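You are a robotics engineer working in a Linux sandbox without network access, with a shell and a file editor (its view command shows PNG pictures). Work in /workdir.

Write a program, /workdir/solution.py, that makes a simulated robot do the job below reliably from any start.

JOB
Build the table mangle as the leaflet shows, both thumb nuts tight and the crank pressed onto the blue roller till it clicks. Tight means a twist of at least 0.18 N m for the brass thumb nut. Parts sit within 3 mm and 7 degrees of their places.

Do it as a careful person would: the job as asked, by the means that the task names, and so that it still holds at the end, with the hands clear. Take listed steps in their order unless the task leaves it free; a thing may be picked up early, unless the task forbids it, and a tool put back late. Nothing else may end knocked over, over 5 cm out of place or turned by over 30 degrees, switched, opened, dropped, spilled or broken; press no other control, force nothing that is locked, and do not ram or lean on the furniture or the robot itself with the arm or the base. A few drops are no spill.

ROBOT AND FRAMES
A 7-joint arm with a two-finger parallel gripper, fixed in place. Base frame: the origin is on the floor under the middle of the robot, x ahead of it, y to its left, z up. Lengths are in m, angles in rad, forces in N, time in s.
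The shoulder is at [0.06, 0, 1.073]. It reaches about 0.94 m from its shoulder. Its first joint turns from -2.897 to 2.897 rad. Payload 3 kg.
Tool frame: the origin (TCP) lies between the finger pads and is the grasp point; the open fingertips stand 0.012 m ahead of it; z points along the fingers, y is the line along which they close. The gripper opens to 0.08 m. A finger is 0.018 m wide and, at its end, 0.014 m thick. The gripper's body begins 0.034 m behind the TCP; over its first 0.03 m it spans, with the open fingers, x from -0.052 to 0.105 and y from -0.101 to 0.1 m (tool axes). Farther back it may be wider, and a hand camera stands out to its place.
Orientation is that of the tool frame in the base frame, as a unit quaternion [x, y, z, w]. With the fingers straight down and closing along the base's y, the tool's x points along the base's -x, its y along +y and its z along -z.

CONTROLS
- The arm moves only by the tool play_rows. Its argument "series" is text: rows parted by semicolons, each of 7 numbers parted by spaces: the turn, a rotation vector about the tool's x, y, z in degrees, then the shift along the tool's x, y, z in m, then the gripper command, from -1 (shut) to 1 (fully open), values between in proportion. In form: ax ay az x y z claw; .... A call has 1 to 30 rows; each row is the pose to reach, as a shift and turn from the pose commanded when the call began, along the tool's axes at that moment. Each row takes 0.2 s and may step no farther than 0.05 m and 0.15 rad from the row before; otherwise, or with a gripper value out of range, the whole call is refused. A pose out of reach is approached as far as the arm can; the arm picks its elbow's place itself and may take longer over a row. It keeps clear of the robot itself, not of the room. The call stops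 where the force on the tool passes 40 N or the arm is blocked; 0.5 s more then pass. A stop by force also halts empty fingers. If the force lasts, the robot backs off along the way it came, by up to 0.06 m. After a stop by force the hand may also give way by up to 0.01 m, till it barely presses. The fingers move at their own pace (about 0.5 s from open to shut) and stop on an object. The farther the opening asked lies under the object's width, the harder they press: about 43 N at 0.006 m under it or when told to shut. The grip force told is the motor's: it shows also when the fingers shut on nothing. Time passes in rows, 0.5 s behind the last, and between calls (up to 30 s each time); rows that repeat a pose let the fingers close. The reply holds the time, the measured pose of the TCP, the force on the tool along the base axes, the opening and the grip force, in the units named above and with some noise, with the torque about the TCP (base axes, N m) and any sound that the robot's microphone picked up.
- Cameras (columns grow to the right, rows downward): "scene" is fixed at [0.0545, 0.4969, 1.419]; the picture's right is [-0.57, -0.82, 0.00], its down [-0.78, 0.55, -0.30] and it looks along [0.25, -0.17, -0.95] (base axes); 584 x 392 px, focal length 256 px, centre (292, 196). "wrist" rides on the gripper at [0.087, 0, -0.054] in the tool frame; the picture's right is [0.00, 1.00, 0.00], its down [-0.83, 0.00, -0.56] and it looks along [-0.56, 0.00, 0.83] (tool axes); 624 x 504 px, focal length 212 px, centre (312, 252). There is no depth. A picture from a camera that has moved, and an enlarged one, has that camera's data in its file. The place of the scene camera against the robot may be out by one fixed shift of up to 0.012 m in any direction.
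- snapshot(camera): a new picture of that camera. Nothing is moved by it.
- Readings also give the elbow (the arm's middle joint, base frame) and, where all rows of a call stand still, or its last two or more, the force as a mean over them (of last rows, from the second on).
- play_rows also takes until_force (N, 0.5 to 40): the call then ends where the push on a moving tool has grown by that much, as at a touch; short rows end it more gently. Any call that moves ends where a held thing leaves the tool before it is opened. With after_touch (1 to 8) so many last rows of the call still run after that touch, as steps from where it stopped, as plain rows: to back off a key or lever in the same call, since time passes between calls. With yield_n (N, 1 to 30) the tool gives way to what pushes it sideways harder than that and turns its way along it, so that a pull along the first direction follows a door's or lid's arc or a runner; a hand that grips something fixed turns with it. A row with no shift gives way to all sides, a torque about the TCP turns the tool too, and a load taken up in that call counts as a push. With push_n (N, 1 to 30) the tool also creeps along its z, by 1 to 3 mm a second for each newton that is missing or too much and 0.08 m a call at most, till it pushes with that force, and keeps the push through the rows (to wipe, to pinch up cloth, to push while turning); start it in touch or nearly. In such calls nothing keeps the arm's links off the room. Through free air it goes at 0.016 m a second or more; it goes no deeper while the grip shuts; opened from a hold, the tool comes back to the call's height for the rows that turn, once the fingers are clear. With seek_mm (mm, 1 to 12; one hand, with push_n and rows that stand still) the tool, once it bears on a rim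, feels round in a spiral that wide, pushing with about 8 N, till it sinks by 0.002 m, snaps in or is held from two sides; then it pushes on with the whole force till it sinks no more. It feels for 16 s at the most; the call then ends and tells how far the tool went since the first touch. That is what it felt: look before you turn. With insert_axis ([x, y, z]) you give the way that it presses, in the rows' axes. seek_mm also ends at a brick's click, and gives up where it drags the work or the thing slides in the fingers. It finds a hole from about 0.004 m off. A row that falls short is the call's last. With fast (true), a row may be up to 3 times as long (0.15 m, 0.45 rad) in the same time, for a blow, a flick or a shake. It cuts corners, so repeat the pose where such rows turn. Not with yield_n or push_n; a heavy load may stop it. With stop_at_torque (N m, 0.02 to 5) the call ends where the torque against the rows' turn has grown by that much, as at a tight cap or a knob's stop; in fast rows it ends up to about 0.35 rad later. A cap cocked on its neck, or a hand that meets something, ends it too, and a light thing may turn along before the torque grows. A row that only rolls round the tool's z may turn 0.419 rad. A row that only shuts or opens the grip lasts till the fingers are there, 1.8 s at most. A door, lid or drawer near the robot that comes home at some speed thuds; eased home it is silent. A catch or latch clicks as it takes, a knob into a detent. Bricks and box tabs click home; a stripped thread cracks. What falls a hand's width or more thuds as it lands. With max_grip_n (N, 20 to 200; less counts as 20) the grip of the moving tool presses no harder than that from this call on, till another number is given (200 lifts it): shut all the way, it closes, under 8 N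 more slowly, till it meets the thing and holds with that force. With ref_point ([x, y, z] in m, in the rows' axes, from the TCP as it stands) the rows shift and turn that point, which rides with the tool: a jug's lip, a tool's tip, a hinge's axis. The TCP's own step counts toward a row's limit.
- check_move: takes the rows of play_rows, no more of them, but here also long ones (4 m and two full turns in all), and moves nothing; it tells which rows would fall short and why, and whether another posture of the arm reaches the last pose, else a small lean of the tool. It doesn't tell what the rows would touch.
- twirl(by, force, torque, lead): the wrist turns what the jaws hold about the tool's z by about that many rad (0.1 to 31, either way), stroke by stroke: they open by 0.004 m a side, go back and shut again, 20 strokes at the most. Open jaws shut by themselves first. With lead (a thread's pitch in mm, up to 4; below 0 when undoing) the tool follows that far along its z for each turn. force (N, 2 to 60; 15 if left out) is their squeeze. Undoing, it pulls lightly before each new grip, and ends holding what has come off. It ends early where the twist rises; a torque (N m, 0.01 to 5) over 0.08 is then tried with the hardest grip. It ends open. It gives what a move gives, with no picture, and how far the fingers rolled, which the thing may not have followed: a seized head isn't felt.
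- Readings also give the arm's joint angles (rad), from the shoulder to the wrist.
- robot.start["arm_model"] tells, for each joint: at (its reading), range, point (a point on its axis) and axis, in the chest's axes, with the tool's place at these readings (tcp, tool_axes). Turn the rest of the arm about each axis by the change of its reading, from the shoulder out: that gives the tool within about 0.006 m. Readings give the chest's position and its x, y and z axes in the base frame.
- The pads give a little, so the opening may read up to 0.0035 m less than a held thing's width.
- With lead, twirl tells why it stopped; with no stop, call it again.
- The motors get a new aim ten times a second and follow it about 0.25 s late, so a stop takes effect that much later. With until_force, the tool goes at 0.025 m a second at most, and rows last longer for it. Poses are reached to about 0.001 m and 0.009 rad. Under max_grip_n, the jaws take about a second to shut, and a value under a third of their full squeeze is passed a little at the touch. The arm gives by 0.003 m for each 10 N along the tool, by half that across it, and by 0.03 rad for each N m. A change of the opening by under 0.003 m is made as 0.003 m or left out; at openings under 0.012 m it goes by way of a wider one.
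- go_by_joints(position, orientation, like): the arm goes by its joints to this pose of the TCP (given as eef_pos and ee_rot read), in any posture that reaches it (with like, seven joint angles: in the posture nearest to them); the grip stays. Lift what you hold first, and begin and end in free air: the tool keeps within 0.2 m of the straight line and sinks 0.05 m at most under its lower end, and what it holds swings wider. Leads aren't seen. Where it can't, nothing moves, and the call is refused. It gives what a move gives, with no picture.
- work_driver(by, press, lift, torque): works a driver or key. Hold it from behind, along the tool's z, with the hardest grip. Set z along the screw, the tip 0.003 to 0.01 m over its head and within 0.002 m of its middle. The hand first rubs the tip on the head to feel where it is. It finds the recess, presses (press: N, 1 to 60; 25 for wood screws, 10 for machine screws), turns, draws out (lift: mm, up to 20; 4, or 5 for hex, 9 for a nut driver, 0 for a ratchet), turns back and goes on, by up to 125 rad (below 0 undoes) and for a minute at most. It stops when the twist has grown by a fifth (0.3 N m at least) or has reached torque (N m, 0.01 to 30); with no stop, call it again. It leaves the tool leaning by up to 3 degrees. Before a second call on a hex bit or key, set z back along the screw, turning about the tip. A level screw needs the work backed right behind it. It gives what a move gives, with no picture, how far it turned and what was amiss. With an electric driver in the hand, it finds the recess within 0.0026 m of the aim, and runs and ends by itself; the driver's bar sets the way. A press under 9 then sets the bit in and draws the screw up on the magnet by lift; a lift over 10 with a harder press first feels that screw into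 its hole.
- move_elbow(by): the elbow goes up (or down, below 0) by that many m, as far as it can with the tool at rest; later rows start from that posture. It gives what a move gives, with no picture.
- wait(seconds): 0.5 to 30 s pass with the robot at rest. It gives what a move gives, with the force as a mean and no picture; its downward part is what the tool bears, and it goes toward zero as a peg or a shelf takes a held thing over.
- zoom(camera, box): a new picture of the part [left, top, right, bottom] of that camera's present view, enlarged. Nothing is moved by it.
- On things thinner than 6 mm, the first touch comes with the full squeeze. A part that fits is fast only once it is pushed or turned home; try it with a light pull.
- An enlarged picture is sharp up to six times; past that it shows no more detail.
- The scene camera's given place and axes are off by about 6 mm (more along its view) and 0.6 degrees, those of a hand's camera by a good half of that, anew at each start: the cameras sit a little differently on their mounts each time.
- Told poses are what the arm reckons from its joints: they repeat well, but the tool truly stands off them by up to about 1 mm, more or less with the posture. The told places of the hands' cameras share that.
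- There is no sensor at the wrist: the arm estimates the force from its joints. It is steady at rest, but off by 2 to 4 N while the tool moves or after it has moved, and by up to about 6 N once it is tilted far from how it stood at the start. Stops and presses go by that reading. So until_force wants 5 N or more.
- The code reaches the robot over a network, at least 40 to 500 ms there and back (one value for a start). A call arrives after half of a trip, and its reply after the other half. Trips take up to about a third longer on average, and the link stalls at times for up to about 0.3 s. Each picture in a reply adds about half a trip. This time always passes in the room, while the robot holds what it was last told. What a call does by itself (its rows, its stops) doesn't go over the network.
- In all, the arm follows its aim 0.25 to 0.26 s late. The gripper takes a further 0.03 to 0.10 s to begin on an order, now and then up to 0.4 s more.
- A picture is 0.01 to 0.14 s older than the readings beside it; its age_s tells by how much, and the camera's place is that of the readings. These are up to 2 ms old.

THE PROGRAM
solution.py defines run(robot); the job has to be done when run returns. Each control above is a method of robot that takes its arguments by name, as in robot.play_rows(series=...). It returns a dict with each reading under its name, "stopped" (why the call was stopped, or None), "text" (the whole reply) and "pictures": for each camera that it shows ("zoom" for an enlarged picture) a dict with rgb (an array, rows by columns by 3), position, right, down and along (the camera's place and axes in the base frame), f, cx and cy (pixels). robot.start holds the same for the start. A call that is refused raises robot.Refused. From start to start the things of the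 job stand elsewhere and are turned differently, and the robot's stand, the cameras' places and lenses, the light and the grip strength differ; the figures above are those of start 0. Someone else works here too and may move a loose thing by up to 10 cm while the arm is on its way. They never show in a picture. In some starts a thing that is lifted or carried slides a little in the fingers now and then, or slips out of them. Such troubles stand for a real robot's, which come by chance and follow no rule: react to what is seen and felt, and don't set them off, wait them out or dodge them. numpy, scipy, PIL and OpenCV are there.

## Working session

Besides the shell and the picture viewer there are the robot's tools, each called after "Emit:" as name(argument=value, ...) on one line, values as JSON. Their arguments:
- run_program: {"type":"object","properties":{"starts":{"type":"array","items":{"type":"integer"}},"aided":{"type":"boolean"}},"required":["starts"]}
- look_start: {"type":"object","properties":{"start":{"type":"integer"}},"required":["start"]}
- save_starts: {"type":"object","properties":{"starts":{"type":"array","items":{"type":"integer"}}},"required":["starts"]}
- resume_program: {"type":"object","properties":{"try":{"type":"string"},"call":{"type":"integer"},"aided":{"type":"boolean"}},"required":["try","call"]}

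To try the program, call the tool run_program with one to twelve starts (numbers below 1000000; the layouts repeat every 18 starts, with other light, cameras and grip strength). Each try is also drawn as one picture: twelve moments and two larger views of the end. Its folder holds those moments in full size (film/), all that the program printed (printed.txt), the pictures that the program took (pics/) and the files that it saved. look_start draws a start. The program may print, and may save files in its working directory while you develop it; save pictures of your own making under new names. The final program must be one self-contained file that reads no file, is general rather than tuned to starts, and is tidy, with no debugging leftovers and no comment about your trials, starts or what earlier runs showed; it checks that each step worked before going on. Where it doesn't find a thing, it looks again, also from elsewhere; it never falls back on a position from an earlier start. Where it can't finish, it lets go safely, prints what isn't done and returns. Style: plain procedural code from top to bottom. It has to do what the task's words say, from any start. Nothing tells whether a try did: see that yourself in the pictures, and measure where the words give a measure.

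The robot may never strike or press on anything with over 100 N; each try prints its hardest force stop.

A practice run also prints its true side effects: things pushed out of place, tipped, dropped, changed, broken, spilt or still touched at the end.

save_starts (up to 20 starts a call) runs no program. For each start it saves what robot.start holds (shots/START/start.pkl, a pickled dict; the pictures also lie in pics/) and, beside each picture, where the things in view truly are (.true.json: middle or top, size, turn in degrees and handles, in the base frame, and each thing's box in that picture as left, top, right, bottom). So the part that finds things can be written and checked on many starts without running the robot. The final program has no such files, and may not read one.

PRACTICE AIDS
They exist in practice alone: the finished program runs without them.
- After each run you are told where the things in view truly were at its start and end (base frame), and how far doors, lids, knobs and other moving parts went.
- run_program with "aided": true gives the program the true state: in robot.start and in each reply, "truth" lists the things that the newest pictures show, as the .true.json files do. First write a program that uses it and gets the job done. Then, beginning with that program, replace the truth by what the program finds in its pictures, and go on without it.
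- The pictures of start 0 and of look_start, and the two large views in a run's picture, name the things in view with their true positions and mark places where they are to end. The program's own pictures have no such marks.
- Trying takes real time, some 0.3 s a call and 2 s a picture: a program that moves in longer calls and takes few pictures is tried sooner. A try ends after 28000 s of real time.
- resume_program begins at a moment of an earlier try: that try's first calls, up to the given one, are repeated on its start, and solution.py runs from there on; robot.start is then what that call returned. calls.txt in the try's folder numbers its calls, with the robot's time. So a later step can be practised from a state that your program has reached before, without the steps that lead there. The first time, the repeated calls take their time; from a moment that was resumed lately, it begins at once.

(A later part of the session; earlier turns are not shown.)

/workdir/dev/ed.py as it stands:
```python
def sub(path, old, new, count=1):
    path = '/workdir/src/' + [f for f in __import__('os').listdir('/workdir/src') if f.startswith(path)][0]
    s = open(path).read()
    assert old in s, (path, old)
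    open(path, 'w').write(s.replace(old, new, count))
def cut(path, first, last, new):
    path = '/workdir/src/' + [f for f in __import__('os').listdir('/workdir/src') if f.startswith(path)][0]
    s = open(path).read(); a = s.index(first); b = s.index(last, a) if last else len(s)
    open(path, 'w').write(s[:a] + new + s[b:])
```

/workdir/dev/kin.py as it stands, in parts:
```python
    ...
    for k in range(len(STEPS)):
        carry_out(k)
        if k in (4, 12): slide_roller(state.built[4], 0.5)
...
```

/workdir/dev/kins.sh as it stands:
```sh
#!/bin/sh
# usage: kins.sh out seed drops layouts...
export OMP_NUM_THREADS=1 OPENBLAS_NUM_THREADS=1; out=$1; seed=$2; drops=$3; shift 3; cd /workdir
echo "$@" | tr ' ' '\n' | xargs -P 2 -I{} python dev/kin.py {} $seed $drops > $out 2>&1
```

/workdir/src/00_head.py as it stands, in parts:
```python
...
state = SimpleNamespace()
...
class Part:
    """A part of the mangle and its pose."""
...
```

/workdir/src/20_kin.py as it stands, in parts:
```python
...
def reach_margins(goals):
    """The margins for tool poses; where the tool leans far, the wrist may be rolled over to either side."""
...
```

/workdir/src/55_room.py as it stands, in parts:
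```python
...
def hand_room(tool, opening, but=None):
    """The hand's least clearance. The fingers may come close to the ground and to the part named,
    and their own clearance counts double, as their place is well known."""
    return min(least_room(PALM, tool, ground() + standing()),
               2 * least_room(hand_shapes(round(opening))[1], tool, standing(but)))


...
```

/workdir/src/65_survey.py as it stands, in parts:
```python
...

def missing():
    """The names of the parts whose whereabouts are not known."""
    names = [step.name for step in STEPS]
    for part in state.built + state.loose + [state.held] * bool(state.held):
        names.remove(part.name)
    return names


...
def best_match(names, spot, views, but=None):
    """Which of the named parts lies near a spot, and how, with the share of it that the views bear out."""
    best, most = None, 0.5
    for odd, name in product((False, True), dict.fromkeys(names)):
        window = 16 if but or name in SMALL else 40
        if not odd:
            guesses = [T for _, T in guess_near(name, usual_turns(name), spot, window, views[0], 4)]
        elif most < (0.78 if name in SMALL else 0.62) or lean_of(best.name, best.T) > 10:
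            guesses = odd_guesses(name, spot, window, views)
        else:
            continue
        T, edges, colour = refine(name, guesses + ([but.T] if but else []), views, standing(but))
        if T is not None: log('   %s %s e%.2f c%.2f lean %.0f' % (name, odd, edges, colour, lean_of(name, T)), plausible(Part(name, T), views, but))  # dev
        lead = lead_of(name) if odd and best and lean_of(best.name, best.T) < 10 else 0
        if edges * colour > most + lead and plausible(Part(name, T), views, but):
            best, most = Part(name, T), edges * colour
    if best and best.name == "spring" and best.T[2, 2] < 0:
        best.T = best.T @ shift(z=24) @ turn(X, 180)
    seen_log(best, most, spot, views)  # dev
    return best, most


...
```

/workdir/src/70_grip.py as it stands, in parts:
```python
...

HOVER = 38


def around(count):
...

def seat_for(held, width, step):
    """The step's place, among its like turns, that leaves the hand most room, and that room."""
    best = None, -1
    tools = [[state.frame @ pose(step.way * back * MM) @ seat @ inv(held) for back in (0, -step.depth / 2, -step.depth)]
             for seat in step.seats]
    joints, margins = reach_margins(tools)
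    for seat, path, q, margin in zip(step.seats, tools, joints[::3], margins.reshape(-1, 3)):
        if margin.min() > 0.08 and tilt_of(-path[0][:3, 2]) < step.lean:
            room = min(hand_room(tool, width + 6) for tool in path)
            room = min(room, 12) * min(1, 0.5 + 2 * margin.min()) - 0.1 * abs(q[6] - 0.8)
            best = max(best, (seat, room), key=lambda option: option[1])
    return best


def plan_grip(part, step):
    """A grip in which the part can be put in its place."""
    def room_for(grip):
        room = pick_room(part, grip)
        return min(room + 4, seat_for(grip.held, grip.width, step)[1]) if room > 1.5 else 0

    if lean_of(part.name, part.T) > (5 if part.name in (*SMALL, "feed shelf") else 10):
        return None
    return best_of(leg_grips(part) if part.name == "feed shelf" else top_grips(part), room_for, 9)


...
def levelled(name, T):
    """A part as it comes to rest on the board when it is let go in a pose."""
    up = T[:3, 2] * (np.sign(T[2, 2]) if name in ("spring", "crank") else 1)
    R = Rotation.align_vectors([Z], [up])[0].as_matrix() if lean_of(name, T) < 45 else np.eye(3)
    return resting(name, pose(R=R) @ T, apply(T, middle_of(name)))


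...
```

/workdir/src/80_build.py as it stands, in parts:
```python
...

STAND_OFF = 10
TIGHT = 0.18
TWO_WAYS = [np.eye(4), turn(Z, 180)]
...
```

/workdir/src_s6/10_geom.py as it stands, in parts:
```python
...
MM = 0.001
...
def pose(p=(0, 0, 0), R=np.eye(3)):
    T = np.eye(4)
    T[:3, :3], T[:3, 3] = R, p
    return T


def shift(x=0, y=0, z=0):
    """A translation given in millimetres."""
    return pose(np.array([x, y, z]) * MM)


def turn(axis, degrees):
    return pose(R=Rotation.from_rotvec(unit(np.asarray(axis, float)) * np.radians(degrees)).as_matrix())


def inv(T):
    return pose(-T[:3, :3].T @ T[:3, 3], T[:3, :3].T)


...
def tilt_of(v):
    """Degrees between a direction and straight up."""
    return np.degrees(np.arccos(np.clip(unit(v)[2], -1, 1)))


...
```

```bash
cd /workdir; pkill -f kin.py; cat dev/ed.py dev/build.sh dev/resume.sh; cat dev/devlib.py; head -30 dev/off.py
```

```text
def sub(path, old, new, count=1):
    path = '/workdir/src/' + [f for f in __import__('os').listdir('/workdir/src') if f.startswith(path)][0]
    s = open(path).read()
    assert old in s, (path, old)
    open(path, 'w').write(s.replace(old, new, count))
def cut(path, first, last, new):
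    path = '/workdir/src/' + [f for f in __import__('os').listdir('/workdir/src') if f.startswith(path)][0]
    s = open(path).read(); a = s.index(first); b = s.index(last, a) if last else len(s)
    open(path, 'w').write(s[:a] + new + s[b:])
#!/bin/sh
cd /workdir; cat src/[0-8]*.py dev/devlib.py "$@" > solution.py; python -c "import solution"; python -m pyflakes solution.py 2>/dev/null | grep -v "imported but"
#!/bin/sh
# usage: resume.sh checkpoint.pkl extra.py
cd /workdir; cp="$1"; shift; cat src/[0-8]*.py dev/devlib.py "$@" > solution.py; echo "CP = '$(base64 -w0 $cp)'" >> solution.py; python -c "import solution"

# ---- dev helpers
import json, os, time
np.set_printoptions(precision=2, suppress=True, linewidth=190)
TRUTH = []; CP = None
NAME = {'mangle gutter':'gutter','drive roller':'blue roller','coil spring':'spring','mangle top bar':'top bar','brass thumb nut':'thumb nut','black roller crank':'crank'}
def g6(A, B): d = gap(A, B); return np.r_[d[:3] / MM, np.degrees(d[3:])].round(1)
def log(*a):
    with open('log.txt', 'a') as f: print('[%d]' % getattr(state, 'calls', 0), *a, file=f)
def show(view, shape, T, back=0):
    im = view.rgb[:, :, ::-1].copy()
    if shape is not None:
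        for p in edge_points(SHAPES[shape] if isinstance(shape, str) else shape, T, view, view.screens)[1]:
            cv2.circle(im, tuple(int(round(x * 8)) for x in p - .5), 7, (0, 255, 0), -1, cv2.LINE_AA, 3)
    cv2.imwrite('s%03d.jpg' % (state.calls - back), im)
def keep_view(v, name, **extra):
    cv2.imwrite(name + '.png', v.rgb[:, :, ::-1])
    json.dump(dict(position=v.told[:3,3].tolist(), right=v.told[:3,0].tolist(), down=v.told[:3,1].tolist(), along=v.told[:3,2].tolist(), f=v.f, cx=v.centre[0], cy=v.centre[1], width=state.width, **extra), open(name + '.json', 'w'))
def keep_views(views, name):
    for i, v in enumerate(views): keep_view(v, '%s%03d_%d' % (name, state.calls, i))
    checkpoint(quiet=True)
def checkpoint(quiet=False):
    import pickle
    d = {k: getattr(state, k) for k in ('mount','frame','aim','opening','focal','arm','shoulder','grey','calls','way_back','faults','surveys','unfound','slipped','joints','leaflet','board') if hasattr(state, k)}
    d.update(built=[(p.name, p.T) for p in state.built], loose=[(p.name, p.T) for p in state.loose], held=state.held, truth=TRUTH)
    pickle.dump(d, open('cp%03d.pkl' % state.calls, 'wb'))
    if not quiet: log('CHECKPOINT cpu %.0f' % time.process_time())
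def nearest_truth(p, name=None):
    ts = [t for t in TRUTH if t['call'] >= state.calls - 2 and t['n'] in SHAPES and name in (None, t['n'])]
    return min(ts, key=lambda t: np.linalg.norm(t['centre'] - p)) if ts else None
def seen_log(best, score, spot, views):
    p = centre_of(best) if best else spot; t = nearest_truth(p)
    log('match', best and best.name, '%.2f' % score, on_board(p).round(), best and 'lean %.0f' % lean_of(best.name, best.T), t and 'truth %s T%d %s' % (t['n'], t['tilt'], ((p - t['centre']) / MM).round(1)))
    show(views[1], best and best.name, best and best.T)
    if not best or score < .7 or (t and t['n'] != best.name): keep_views(views, 'close')
def built_log(part, step, rel, share, views, T, frame):
    t = nearest_truth(centre_of(part), part.name); o = offset_of(rel, step); F = [u for u in TRUTH if 'frame' in u['n']]
    tr = ''
    if t and F:
        R = state.frame[:3, :3]; tr = 'truth %s T%d' % ((((np.array(t['centre']) - F[0]['centre']) @ R) / MM + [0, -9, 79] - apply(step.place, middle_of(part.name)) / MM).round(1), t['tilt'])
    log('SITS %s %.2f' % (part.name, share), o[0].round(1), '%.1f' % o[1], tr, 'frame', g6(inv(state.frame) @ frame @ step.place, step.place)[:3]); show(views[1], part.name, T)
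    if share < .6: keep_views(views, 'sits')
class Spy:
    def __init__(s, r): s.r = r; s.start = r.start; s.Refused = r.Refused; state.calls = 0; s.eat(r.start)
    def eat(s, rep):
        for t in rep.get('truth') or []:
            n = NAME.get(t['name'], t['name'])
            TRUTH[:] = [u for u in TRUTH if not (u['n'] == n and (n not in SMALL or np.linalg.norm(np.subtract(u['centre'], t['centre'])) < .01))] + [dict(t, n=n, call=state.calls)]
        return rep
    def __getattr__(s, n):
        def f(**k):
            state.calls += 1; rep = s.eat(getattr(s.r, n)(**k))
            with open('replies.txt', 'a') as g: print(state.calls, n, {a: b for a, b in k.items() if a != 'series'}, rep['text'].replace('\n', ' | ') if n != 'zoom' else '', file=g)
            if n != 'zoom':
                tail = rep['text'].split('chest axes')[-1].partition('\n')[2].replace('\n', ' | ')
                if tail and n != 'twirl' and not ('until_force' in k and tail.startswith('stopped in row') and 'grown' in tail and 'heard' not in tail): log('   TEXT', tail[:200])
            return rep
        return f
def resume(robot):
    import pickle, base64
    d = pickle.loads(base64.b64decode(CP))
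    vars(state).update(robot=robot, heard='', unfound=None, slipped=None); note(robot.start)
    TRUTH[:] = d.pop('truth', TRUTH); d.pop('joints', None)
    for k, v in d.items(): setattr(state, k, [Part(*p) for p in v] if k in ('built', 'loose') else v)
def report():
    log('END', state.faults, 'cpu %.0f' % time.process_time(), 't', state.reply['t'])
import sys,json,glob,os,time,pickle
for f in sorted(glob.glob('/workdir/src/[0-8]*.py')): exec(compile(open(f).read(),f,'exec'))
np.set_printoptions(precision=2,suppress=True,linewidth=190)
_s=pickle.load(open('/workdir/shots/0/start.pkl','rb'))
state.arm={k:np.array(v) for k,v in _s['arm_model'].items()}; state.arm['chest']=np.array(_s['chest position']); state.shoulder=state.arm['chest']+state.arm['point'][0]
state.mount=np.eye(4); state.focal=212; state.leaflet=[]
def load(n,width=None):
    d=json.load(open(n+'.json')); d['rgb']=cv2.imread(n+'.png')[:,:,::-1].copy()
    state.width=width if width is not None else d.get('width',80); v=as_view(d); v.meta=d; v.name='/'.join(n.split('/')[-2:]); return v
def true_frame(d):
    f=[t for t in json.load(open(d+'/truth.json')) if 'frame' in t['name']][0]
    return pose([*f['centre'][:2],.729])@turn(Z,f['yaw'])@shift(0,9,0)
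def use(d):
    state.mount,state.frame=np.load(f'/workdir/dev/cal/{os.path.basename(d)}.npy')
def overlay(v,items,screens=()):
    im=v.rgb[:,:,::-1].copy()
    for shape,T in items:
        Q,px,n=edge_points(shape,T,v,[*v.screens,*screens])
        for p in px: cv2.circle(im,tuple(int(round(x*8)) for x in p-.5),7,(0,255,0),-1,cv2.LINE_AA,3)
    cv2.putText(im,getattr(v,'name',''),(4,16),0,.55,(0,255,255),1); return im
def sheet(ims,cols,sc=1,out='/workdir/dev/t.png'):
    ims=[cv2.resize(i,None,fx=sc,fy=sc,interpolation=cv2.INTER_AREA) for i in ims]
    h=max(i.shape[0] for i in ims); w=max(i.shape[1] for i in ims)
    ims=[np.pad(i,((0,h-i.shape[0]),(0,w-i.shape[1]),(0,0))) for i in ims]
    while len(ims)%cols: ims.append(ims[0]*0)
    cv2.imwrite(out,np.vstack([np.hstack(ims[i:i+cols]) for i in range(0,len(ims),cols)]))
def g6(A,B): d=gap(A,B); return np.r_[d[:3]/MM,np.degrees(d[3:])]
NAME={'mangle gutter':'gutter','drive roller':'blue roller','coil spring':'spring','mangle top bar':'top bar','brass thumb nut':'thumb nut','black roller crank':'crank'}
def truths(d):
    out=[]
```

```bash
cd /workdir; cat > /tmp/k.py <<'E'
import faulthandler,sys
faulthandler.dump_traceback_later(20, repeat=True, file=open('/tmp/k11.tb','w'))
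sys.argv=['kin.py','11']
exec(open('/workdir/dev/kin.py').read())
E
OMP_NUM_THREADS=1 V=1 timeout 240 python -u /tmp/k.py > /tmp/k11.txt 2>&1; grep -v "^feel\|gripped" /tmp/k11.txt | tail -30; grep -E "70_grip|80_build|55_room" /tmp/k11.tb | awk '{print $NF}' | tr '\n' ' ' | sed 's/carry_out/carry_out\n/g'
```

```text
seat room 6.1
===== 2 brass bearing
grip brass bearing [0 0 7] [1. 0. 0.] tilt 10 37
put down brass bearing [ -48.04 -211.96   14.05] tilt -12 lean 1
elbow 0.024 [-0.72  0.27  0.    2.69  1.42  0.14 -2.12] [ 0.  0.  0.  0.  0. -0.]
   lies brass bearing lean 0
grip brass bearing [ 0 -3  7] [1. 0. 0.] tilt 10 37
seat room 6.4
===== 3 plain roller
grip plain roller [-31   0   0] [0. 1. 0.] tilt -8 52
seat room 7.0
elbow 0.029 [-0.9   0.32  0.    2.52 -0.46  0.32  1.89] [ 0.  0.  0. -0.  0.  0.]
===== 4 blue roller
grip blue roller [0 0 0] [0. 1. 0.] tilt 16 52
seat room 12.0
===== 5 black bearing
grip black bearing [ 0.  0. 28.] [1. 0. 0.] tilt -10 23
seat room 3.9
elbow 0.013 [-0.74  0.29  0.    2.23 -0.02  0.45  0.05] [ 0.  0.  0. -0. -0. -0.]
===== 6 black bearing
grip black bearing [ 0.  0. 28.] [1. 0. 0.] tilt 0 23
put down black bearing [-350.   -60.    27.5] tilt -22 lean 0
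   lies black bearing lean 0
grip black bearing [ 0.  0. 28.] [1. 0. 0.] tilt 10 23
seat room 3.9
===== 7 spring
grip spring [ 0  0 18] [-0.71  0.71  0.  ] tilt -15 31.6
seat room 9.6
===== 8 spring
grip spring [ 0  0 12] [1. 0. 0.] tilt 46 31.6
clearance least_room travel confirm carry_out
 within_reach top_grips plan_grip spot_for put_down fetch carry_out
 clearance least_room hand_room <genexpr> <genexpr> pick_room room_for best_of plan_grip spot_for put_down fetch carry_out
 seat_for room_for best_of plan_grip spot_for put_down fetch carry_out
 seat_for room_for best_of plan_grip spot_for put_down fetch carry_out
 seat_for room_for best_of plan_grip spot_for put_down fetch carry_out
 clearance least_room <genexpr> room_above approachable pick_room room_for best_of plan_grip spot_for put_down fetch carry_out
 seat_for room_for best_of plan_grip spot_for put_down fetch carry_out
 
```

```bash
cd /workdir; cat > /tmp/e.py <<'E'
exec(open('/workdir/dev/ed.py').read())
cut('70', 'def seat_for(', 'def plan_grip(', '''def seat_for(held, width, step):
    """The step's place, among its like turns, that leaves the hand most room, and that room."""
    best = None, -1
    backs = [pose(-step.way * step.depth * share * MM) for share in (0, 0.5, 1)]
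    backs += [shift(y=-mm, z=STAND_OFF) @ backs[-1] for mm in (15, 30) if step.aside]
    tools = [[state.frame @ back @ seat @ inv(held) for back in backs] for seat in step.seats]
    joints, margins = reach_margins(tools)
    for seat, path, q, margin in zip(step.seats, tools, joints[::len(backs)], margins.reshape(-1, len(backs))):
        if margin.min() > 0.08 and tilt_of(-path[0][:3, 2]) < step.lean:
            room = min(hand_room(tool, width + 6) for tool in path)
            room = min(room, 12) * min(1, 0.5 + 2 * margin.min()) - 0.1 * abs(q[6] - 0.8)
            best = max(best, (seat, room), key=lambda option: option[1])
    return best


''')
sub('70', 'HOVER = 38\n', 'HOVER = 38\nSTAND_OFF = 10\n')
sub('80', 'STAND_OFF = 10\n', '')
sub('70', '''    up = T[:3, 2] * (np.sign(T[2, 2]) if name in ("spring", "crank") else 1)
''', '''    T = right_way_up(name, T)
    up = T[:3, 2] * (np.sign(T[2, 2]) if name == "crank" else 1)
''')
sub('65', '''    if best and best.name == "spring" and best.T[2, 2] < 0:
        best.T = best.T @ shift(z=24) @ turn(X, 180)
''', '')
sub('65', 'best, most = Part(name, T), edges * colour', 'best, most = Part(name, right_way_up(name, T)), edges * colour')
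sub('65', 'def missing():', '''def right_way_up(name, T):
    """A spring is the same from both ends."""
    return T @ shift(z=24) @ turn(X, 180) if name == "spring" and T[2, 2] < 0 else T


def missing():''')
E
python /tmp/e.py; time sh dev/kins.sh /tmp/k.txt 0 0 4 11; cat /tmp/k.txt
```

```text
# 4 0 OK rows 2282 cpu 81 detours 0 putdowns ['brass bearing'] seat [3.9, 3.9]
# 11 0 OK rows 2470 cpu 105 detours 0 putdowns ['brass bearing', 'black bearing', 'spring ['] seat [3.9, 3.9]
real	1m46.024s
user	3m6.758s
sys	0m0.174s
```

```bash
cd /workdir; sh dev/build.sh; (export OMP_NUM_THREADS=1 OPENBLAS_NUM_THREADS=1; for L in 0 1 2 3 5 6 7 8 9 10 12 13 14 15 16 17 4 11; do nice timeout 900 python dev/kin.py $L 1 3; done > /tmp/k_1_3.txt 2>&1 &)
```

```text
(no output)
```

Emit:
run_program(starts=[58,65,68,61], aided=true)

```text
start 58: the program ran to its end; ended at 1733 s after 877 calls; force stops 0; side effects: none; picture: runs/033_start58/film.png
truly, at the start (base frame, m): table mangle frame middle [0.342, 0.525, 0.808], turned -45.0 degrees; mangle gutter middle [0.219, 0.403, 0.737], turned -45.0 degrees; plain roller middle [0.58, 0.318, 0.748], turned -133.0 degrees; drive roller middle [0.535, 0.257, 0.748], turned -137.0 degrees; brass bearing middle [0.168, 0.317, 0.736], turned -53.0 degrees; black bearing middle [-0.046, 0.552, 0.741], turned 113.0 degrees; coil spring middle [0.184, 0.608, 0.741], turned -45.0 degrees; brass bearing middle [0.134, 0.525, 0.736], turned -39.0 degrees; black bearing middle [-0.068, 0.694, 0.741], turned 109.0 degrees; coil spring middle [0.003, 0.479, 0.741], turned 11.0 degrees; mangle top bar middle [0.17, 0.728, 0.742], turned -45.0 degrees; feed shelf middle [0.1, 0.415, 0.757], turned -36.0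 degrees; brass thumb nut middle [0.054, 0.563, 0.737], turned -52.0 degrees; brass thumb nut middle [-0.057, 0.616, 0.737], turned -64.0 degrees; black roller crank middle [0.448, 0.264, 0.739], turned 146.0 degrees; grey work board middle [0.29, 0.431, 0.732], turned -45.0 degrees
truly, at the end (base frame, m): table mangle frame middle [0.34, 0.527, 0.808], turned -45.0 degrees; plain roller middle [0.346, 0.533, 0.78], turned 45.0 degrees; drive roller middle [0.354, 0.526, 0.818], turned -135.0 degrees; brass bearing middle [0.276, 0.605, 0.766], turned 135.0 degrees; black bearing middle [0.277, 0.604, 0.837], turned 135.0 degrees; brass bearing middle [0.418, 0.462, 0.766], turned -45.0 degrees; black bearing middle [0.418, 0.463, 0.837], turned 135.0 degrees; mangle top bar middle [0.346, 0.534, 0.876], turned -45.0 degrees; feed shelf middle [0.31, 0.496, 0.769], turned -45.0 degrees; brass thumb nut middle [0.29, 0.618, 0.879], turned -98.0 degrees; brass thumb nut middle [0.403, 0.448, 0.879], turned -75.0 degrees; black roller crank middle [0.457, 0.425, 0.79], turned 46.0 degrees; grey work board middle [0.289, 0.432, 0.732], turned -45.0 degrees
Trying again: the spring is no longer where it was.
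Trying again: the spring is no longer where it was.
Trying again: the crank did not go in.
Trying again: the crank did not go in.
Trying again: the crank did not go in.
Trying again: the crank did not go in.
Trying again: the hand has no room to put the feed shelf in as it holds it.
The mangle is built.

start 65: the program ran to its end; ended at 576 s after 227 calls; force stops 4, the hardest at 40 N; side effects: none; picture: runs/033_start65/film.png
truly, at the start (base frame, m): table mangle frame middle [0.412, -0.459, 0.808], turned -135.0 degrees; mangle gutter middle [0.187, -0.447, 0.737], turned 72.0 degrees; plain roller middle [0.203, -0.696, 0.748], turned 136.0 degrees; drive roller middle [0.142, -0.651, 0.748], turned 133.0 degrees; brass bearing middle [0.233, -0.232, 0.732], turned 60.0 degrees; black bearing middle [0.562, -0.056, 0.741], turned -135.0 degrees; coil spring middle [0.495, -0.301, 0.741], turned -135.0 degrees; brass bearing middle [0.486, -0.171, 0.736], turned 36.0 degrees; black bearing middle [0.695, -0.148, 0.738], turned 104.0 degrees; coil spring middle [0.443, -0.019, 0.728], turned 46.0 degrees; mangle top bar middle [0.615, -0.288, 0.742], turned -135.0 degrees; feed shelf middle [0.414, -0.15, 0.757], turned 47.0 degrees; brass thumb nut middle [0.514, -0.133, 0.737], turned 172.0 degrees; brass thumb nut middle [0.434, -0.27, 0.737], turned 142.0 degrees; black roller crank middle [0.047, -0.629, 0.739], turned -32.0 degrees; grey work board middle [0.318, -0.406, 0.732], turned -135.0 degrees
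truly, at the end (base frame, m): table mangle frame middle [0.412, -0.459, 0.808], turned -135.0 degrees; mangle gutter middle [0.417, -0.466, 0.749], turned 45.0 degrees; plain roller middle [0.203, -0.696, 0.748], turned 136.0 degrees; drive roller middle [0.142, -0.651, 0.748], turned 133.0 degrees; brass bearing middle [0.233, -0.232, 0.732], turned 60.0 degrees; black bearing middle [0.562, -0.056, 0.741], turned -135.0 degrees; coil spring middle [0.495, -0.301, 0.741], turned -135.0 degrees; brass bearing middle [0.489, -0.395, 0.766], turned -135.0 degrees; black bearing middle [0.695, -0.148, 0.738], turned 104.0 degrees; coil spring middle [0.443, -0.019, 0.728], turned 46.0 degrees; mangle top bar middle [0.615, -0.288, 0.742], turned -135.0 degrees; feed shelf middle [0.414, -0.15, 0.757], turned 47.0 degrees; brass thumb nut middle [0.514, -0.133, 0.737], turned 172.0 degrees; brass thumb nut middle [0.434, -0.27, 0.737], turned 142.0 degrees; black roller crank middle [0.047, -0.629, 0.739], turned -32.0 degrees; grey work board middle [0.318, -0.406, 0.732], turned -135.0 degrees
Trying again: the brass bearing is no longer where it was.
Trying again: the fingers met something on their way in.
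Trying again: the fingers met something on their way in.
Trying again: the fingers met something on their way in.
Trying again: the fingers met something on their way in.
Trying again: the fingers met something on their way in.
Trying again: the fingers met something on their way in.
Trying again: the fingers met something on their way in.
Trying again: the fingers met something on their way in.
Not done: the brass bearing could not be fitted; still to be fitted: brass bearing, plain roller, blue roller, black bearing, black bearing, spring, spring, top bar, thumb nut, thumb nut, crank, feed shelf.

start 68: the program ran to its end; ended at 2525 s after 949 calls; force stops 0; side effects: none; picture: runs/033_start68/film.png
truly, at the start (base frame, m): table mangle frame middle [0.373, 0.483, 0.808], turned -44.0 degrees; mangle gutter middle [0.252, 0.359, 0.737], turned -44.0 degrees; plain roller middle [0.614, 0.278, 0.748], turned -132.0 degrees; drive roller middle [0.569, 0.216, 0.748], turned -136.0 degrees; brass bearing middle [0.212, 0.315, 0.736], turned 78.0 degrees; black bearing middle [-0.038, 0.566, 0.741], turned -94.0 degrees; coil spring middle [0.215, 0.564, 0.741], turned -44.0 degrees; brass bearing middle [-0.049, 0.636, 0.736], turned 178.0 degrees; black bearing middle [0.053, 0.53, 0.741], turned -113.0 degrees; coil spring middle [-0.013, 0.494, 0.741], turned 167.0 degrees; mangle top bar middle [0.2, 0.684, 0.742], turned -44.0 degrees; feed shelf middle [0.103, 0.398, 0.757], turned -54.0 degrees; brass thumb nut middle [0.04, 0.715, 0.737], turned -19.0 degrees; brass thumb nut middle [0.083, 0.694, 0.737], turned -44.0 degrees; black roller crank middle [0.353, 0.361, 0.739], turned -45.0 degrees; grey work board middle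 [0.323, 0.388, 0.732], turned -44.0 degrees
truly, at the end (base frame, m): table mangle frame middle [0.374, 0.484, 0.808], turned -44.0 degrees; mangle gutter middle [0.382, 0.488, 0.749], turned 136.0 degrees; plain roller middle [0.38, 0.491, 0.78], turned -134.0 degrees; drive roller middle [0.389, 0.481, 0.818], turned 46.0 degrees; brass bearing middle [0.309, 0.56, 0.766], turned -44.0 degrees; black bearing middle [0.452, 0.421, 0.837], turned -44.0 degrees; coil spring middle [0.307, 0.558, 0.851], turned -35.0 degrees; brass bearing middle [0.452, 0.421, 0.766], turned 136.0 degrees; black bearing middle [0.309, 0.559, 0.837], turned 136.0 degrees; coil spring middle [-0.013, 0.494, 0.741], turned 167.0 degrees; mangle top bar middle [0.2, 0.684, 0.742], turned -44.0 degrees; feed shelf middle [0.103, 0.398, 0.757], turned -54.0 degrees; brass thumb nut middle [0.04, 0.715, 0.737], turned -19.0 degrees; brass thumb nut middle [0.083, 0.694, 0.737], turned -44.0 degrees; black roller crank middle [0.353, 0.361, 0.739], turned -45.0 degrees; grey work board middle [0.323, 0.388, 0.732], turned -44.0 degrees
Trying again: no black bearing was found.
Trying again: no black bearing was found.
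Trying again: no black bearing was found.
Trying again: no black bearing was found.
Trying again: no black bearing was found.
Trying again: no spring was found.
Trying again: no spring was found.
Trying again: no spring was found.
Trying again: no spring was found.
Trying again: no spring was found.
Trying again: no spring was found.
Trying again: no spring was found.
Trying again: no spring was found.
Not done: the spring could not be fitted; still to be fitted: spring, top bar, thumb nut, thumb nut, crank, feed shelf.

start 61: the program ran to its end; ended at 543 s after 237 calls; force stops 0; side effects: none; picture: runs/033_start61/film.png
truly, at the start (base frame, m): table mangle frame middle [0.663, -0.001, 0.808], turned -91.0 degrees; mangle gutter middle [0.49, 0.002, 0.737], turned -91.0 degrees; plain roller middle [0.68, -0.316, 0.748], turned -179.0 degrees; drive roller middle [0.605, -0.327, 0.748], turned 177.0 degrees; brass bearing middle [0.489, 0.314, 0.736], turned -149.0 degrees; black bearing middle [0.573, 0.303, 0.741], turned -174.0 degrees; coil spring middle [0.613, 0.17, 0.741], turned -91.0 degrees; brass bearing middle [0.416, -0.032, 0.736], turned 89.0 degrees; black bearing middle [0.527, 0.134, 0.741], turned 66.0 degrees; coil spring middle [0.446, 0.379, 0.741], turned -155.0 degrees; mangle top bar middle [0.731, 0.244, 0.742], turned -91.0 degrees; feed shelf middle [0.496, 0.232, 0.757], turned 179.0 degrees; brass thumb nut middle [0.614, 0.367, 0.737], turned 87.0 degrees; brass thumb nut middle [0.415, 0.105, 0.737], turned -57.0 degrees; black roller crank middle [0.477, -0.264, 0.739], turned -3.0 degrees
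truly, at the end (base frame, m): table mangle frame middle [0.663, -0.001, 0.808], turned -91.0 degrees; mangle gutter middle [0.672, -0.003, 0.749], turned -91.0 degrees; plain roller middle [0.68, -0.316, 0.748], turned -2.0 degrees; drive roller middle [0.605, -0.327, 0.748], turned 1.0 degrees; brass bearing middle [0.67, -0.102, 0.766], turned 90.0 degrees; black bearing middle [0.573, 0.303, 0.741], turned -174.0 degrees; coil spring middle [0.613, 0.17, 0.741], turned -91.0 degrees; brass bearing middle [0.674, 0.099, 0.766], turned -91.0 degrees; black bearing middle [0.527, 0.134, 0.741], turned 66.0 degrees; coil spring middle [0.446, 0.379, 0.741], turned -155.0 degrees; mangle top bar middle [0.731, 0.244, 0.742], turned -91.0 degrees; feed shelf middle [0.496, 0.232, 0.757], turned 179.0 degrees; brass thumb nut middle [0.614, 0.367, 0.737], turned 87.0 degrees; brass thumb nut middle [0.415, 0.105, 0.737], turned -57.0 degrees; black roller crank middle [0.477, -0.264, 0.739], turned -3.0 degrees; grey work board middle [0.559, -0.029, 0.732], turned -91.0 degrees
Trying again: the jaws did not close on the part as they should.
Trying again: the jaws did not close on the part as they should.
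Trying again: the jaws did not close on the part as they should.
Trying again: the jaws did not close on the part as they should.
Trying again: the jaws did not close on the part as they should.
Trying again: the jaws did not close on the part as they should.
Trying again: the jaws did not close on the part as they should.
Trying again: the jaws did not close on the part as they should.
Not done: the plain roller could not be fitted; still to be fitted: plain roller, blue roller, black bearing, black bearing, spring, spring, top bar, thumb nut, thumb nut, crank, feed shelf.
```

```bash
cd /workdir; cat dev/lg.sh; cat /tmp/k_1_3.txt; grep -n "grip \|gripped\|TROUBLE\|=====\|hover" runs/033_start61/log.txt | tail -32 | cut -c1-200
```

```text
#!/bin/sh
# usage: lg.sh rundir first last : log lines of calls first..last without the noise
awk -v a=${2:-0} -v b=${3:-99999} '{n=substr($1,2)+0} n>=a&&n<=b' /workdir/runs/$1/log.txt | grep -v "^\[[0-9]*\]    \(still\|brass\|black\|spring\|thumb\|crank\|gutter\|plain\|blue\|top\|feed\)\|CHECKPOINT\|TEXT stopped in row [0-9]*: the force on the tool changed" | sed 's/stopped in row .*tool  /STOP /' | cut -c1-${4:-170}
# 0 1 CRASH ^^^^^^
Exception: stuck ===== 3 plain roller rows 607 cpu 98 detours 0 putdowns [] seat []
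      !  DROP plain roller [204.  81. 207.] lean 0
      TROUBLE the hand cannot get at the plain roller
# 1 1 OK rows 2367 cpu 161 detours 1 putdowns [] seat [3.6, 3.9]
      !  DROP spring [-302. -179.   79.] lean 0
# 2 1 OK rows 2504 cpu 178 detours 0 putdowns ['feed shelf', 'brass bearing', 'black bearing', 'thumb nut'] seat [3.9, 3.9]
# 3 1 OK rows 2216 cpu 120 detours 0 putdowns [] seat [3.9, 3.9]
# 5 1 CRASH ^^^^^
Exception: stuck ===== 1 brass bearing rows 344 cpu 48 detours 5 putdowns [] seat []
      TROUBLE no clear way was found
# 6 1 OK rows 2490 cpu 145 detours 1 putdowns ['thumb nut', 'feed shelf'] seat [3.9, 3.9]
      !  DROP gutter [  33. -106.   46.] lean 0
      !  DROP thumb nut [-227. -246.   80.] lean 0
# 7 1 CRASH ^^^^^^^^^^^^
Exception: stuck ===== 8 spring rows 1345 cpu 167 detours 0 putdowns [] seat [3.9, 3.9]
      !  DROP blue roller [ 353. -121.   28.] lean 0
      !  DROP spring [-127.  -22.  157.] lean 90
      TROUBLE the hand cannot get at the spring
# 8 1 OK rows 2667 cpu 93 detours 2 putdowns ['black bearing', 'crank ['] seat [3.9, 3.9]
      !  SWING [ 1.  -0.3 -0.   2.6 -0.   0.9  0.5] [ 0.6  0.5  0.1  2.4 -1.9 -0.4  0.5]
      !  DROP top bar [-269.   98.  203.] lean 0
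      !  DROP crank [ 160. -157.  129.] lean 90
# 9 1 OK rows 3312 cpu 168 detours 2 putdowns ['brass bearing', 'brass bearing', 'black bearing', 'spring [', 'thumb nut', 'thumb nut'] seat [3.9, 3.9]
      !  DROP brass bearing [ -36. -101.  193.] lean 180
      !  DROP plain roller [  99. -152.  207.] lean 0
      !  DROP spring [-307.  -52.   22.] lean 0
      !  DROP spring [  53. -182.  197.] lean 90
      !  DROP thumb nut [112. -53. 197.] lean 90
# 10 1 CRASH ^^^^^^^^^^^^
Exception: stuck ===== 8 spring rows 1784 cpu 110 detours 1 putdowns ['black bearing'] seat [3.9, 3.9, 3.9]
      !  DROP black bearing [-310. -271.   43.] lean 0
      !  DROP black bearing [ 170. -123.   60.] lean 0
      !  DROP spring [-51.  56. 197.] lean 90
      !  DROP spring [-126. -103.   60.] lean 0
      TROUBLE the hand cannot get at the spring
# 12 1 CRASH ^^^^^
Exception: stuck ===== 2 brass bearing rows 522 cpu 27 detours 0 putdowns [] seat []
      !  DROP brass bearing [121.  -4. 193.] lean 0
      TROUBLE the hand cannot get at the brass bearing
# 13 1 OK rows 2811 cpu 103 detours 1 putdowns ['brass bearing', 'brass bearing', 'thumb nut', 'thumb nut'] seat [3.9, 3.9]
      !  DROP brass bearing [ 120. -102.   83.] lean 0
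      !  DROP brass bearing [  32. -114.  193.] lean 90
      !  DROP brass bearing [ -12. -122.  170.] lean 90
      !  DROP thumb nut [159.   6. 177.] lean 0
# 14 1 CRASH ^^^^^^^^
Exception: stuck ===== 11 thumb nut rows 2253 cpu 158 detours 0 putdowns ['spring [-218.58', 'spring [-224.48'] seat [3.0, 3.9, 3.9]
      !  DROP brass bearing [-124. -146.  193.] lean 0
      !  DROP plain roller [  18. -185.  207.] lean 0
      !  DROP spring [-189. -111.  197.] lean 90
      !! PALM -2.4 [-197. -112.   32.]
      !! PALM -5.8 [-190. -110.   38.]
# 15 1 OK rows 3094 cpu 102 detours 0 putdowns ['brass bearing', 'brass bearing', 'thumb nut', 'feed shelf'] seat [3.6, 3.9]
      !  DROP gutter [ -12. -194.   45.] lean 0
      !  DROP brass bearing [ -19. -264.   75.] lean 0
      !  DROP thumb nut [-162. -187.   56.] lean 48
      !  DROP crank [ 246. -131.   30.] lean 3
      !  DROP crank [224.   6.  89.] lean 3
# 16 1 CRASH ^^^^^
Exception: stuck ===== 6 black bearing rows 1356 cpu 63 detours 0 putdowns ['brass bearing'] seat [3.6, 3.9]
      !  DROP brass bearing [-156.  -93.  193.] lean 0
      !  DROP brass bearing [-194. -276.   42.] lean 0
      !  DROP black bearing [ -39. -109.  197.] lean 90
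      TROUBLE the hand cannot get at the black bearing
# 17 1 CRASH ^^^^^^^
Exception: stuck ===== 13 feed shelf rows 2290 cpu 78 detours 5 putdowns ['brass bearing'] seat [3.6, 3.9]
      !  DROP gutter [  70. -281.  166.] lean 0
      !  DROP brass bearing [ 116. -127.   56.] lean 0
      !  DROP top bar [-217.   78.  203.] lean 0
      TROUBLE no clear way was found
# 4 1 OK rows 2254 cpu 69 detours 0 putdowns ['brass bearing'] seat [3.9, 3.9]
# 11 1 OK rows 2980 cpu 137 detours 0 putdowns ['brass bearing', 'black bearing', 'spring [', 'spring [', 'crank ['] seat [3.9, 3.9, 3.9]
      !  DROP black bearing [  93. -128.   87.] lean 0
      !  DROP spring [-106. -182.  197.] lean 90
      !  DROP crank [360. -40. 129.] lean 90
113:[150] grip plain roller [47  0  0] [0. 1. 0.] tilt 0 52
114:[153] hover fit 0.90 [-0.6  0.5 -0.   0.5 -0.   0. ]
116:[156] gripped w 44.0 of 38.0 F [ 0.6 -0.5  1.5] [-0.3 -0.2 -0.4  0.1 -0.   0. ]
117:[157] TROUBLE the jaws did not close on the part as they should
122:[163] grip plain roller [47  0  0] [0. 1. 0.] tilt 0 52
123:[165] hover fit 0.88 [-0.1 -0.   0.1  0.2 -0.  -0. ]
125:[168] gripped w 44.0 of 38.0 F [ 1.9 -0.3  2.3] [-0.3 -0.2 -0.2 -0.2  0.2  0.1]
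126:[169] TROUBLE the jaws did not close on the part as they should
130:[174] grip plain roller [47  0  0] [0. 1. 0.] tilt 0 52
131:[176] hover fit 0.88 [-0.3 -0.   0.2  0.  -0.  -0. ]
133:[179] gripped w 44.0 of 38.0 F [1.6 0.  0.9] [-0.2 -0.4 -0.5 -0.   0.2  0.1]
134:[180] TROUBLE the jaws did not close on the part as they should
138:[185] grip plain roller [47  0  0] [0. 1. 0.] tilt 0 52
139:[187] hover fit 0.88 [-0.2  0.1  0.6  0.2 -0.  -0. ]
141:[190] gripped w 44.0 of 38.0 F [ 1.3 -0.1 -0.1] [-0.5 -0.3 -0.4  0.1 -0.2  0.1]
142:[191] TROUBLE the jaws did not close on the part as they should
146:[196] grip plain roller [47  0  0] [0. 1. 0.] tilt 0 52
147:[198] hover fit 0.88 [ 0.   0.   0.   0.2 -0.  -0. ]
149:[201] gripped w 44.0 of 38.0 F [ 1.6 -0.6  1.7] [-0.4 -0.5 -0.5  0.1  0.2  0.2]
150:[202] TROUBLE the jaws did not close on the part as they should
154:[207] grip plain roller [47  0  0] [0. 1. 0.] tilt 0 52
155:[209] hover fit 0.87 [-0.3 -0.1 -0.1 -0.  -0.  -0. ]
157:[212] gripped w 44.0 of 38.0 F [ 3.  -0.3  1.3] [-0.1  0.2 -0.3  0.3  0.1 -0.3]
158:[213] TROUBLE the jaws did not close on the part as they should
162:[218] grip plain roller [47  0  0] [0. 1. 0.] tilt 0 52
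163:[220] hover fit 0.90 [-0.3  0.1 -0.  -0.  -0.  -0. ]
165:[223] gripped w 44.0 of 38.0 F [ 1.8 -0.5  1.8] [-0.4 -0.2 -0.4  0.1  0.1  0.2]
166:[224] TROUBLE the jaws did not close on the part as they should
170:[229] grip plain roller [47  0  0] [0. 1. 0.] tilt 0 52
171:[231] hover fit 0.86 [-0.5 -0.1  0.1  0.  -0.  -0. ]
173:[234] gripped w 44.0 of 38.0 F [ 2.1 -0.4  1. ] [-0.1 -0.2 -0.4 -0.  -0.2  0.1]
174:[235] TROUBLE the jaws did not close on the part as they should
```

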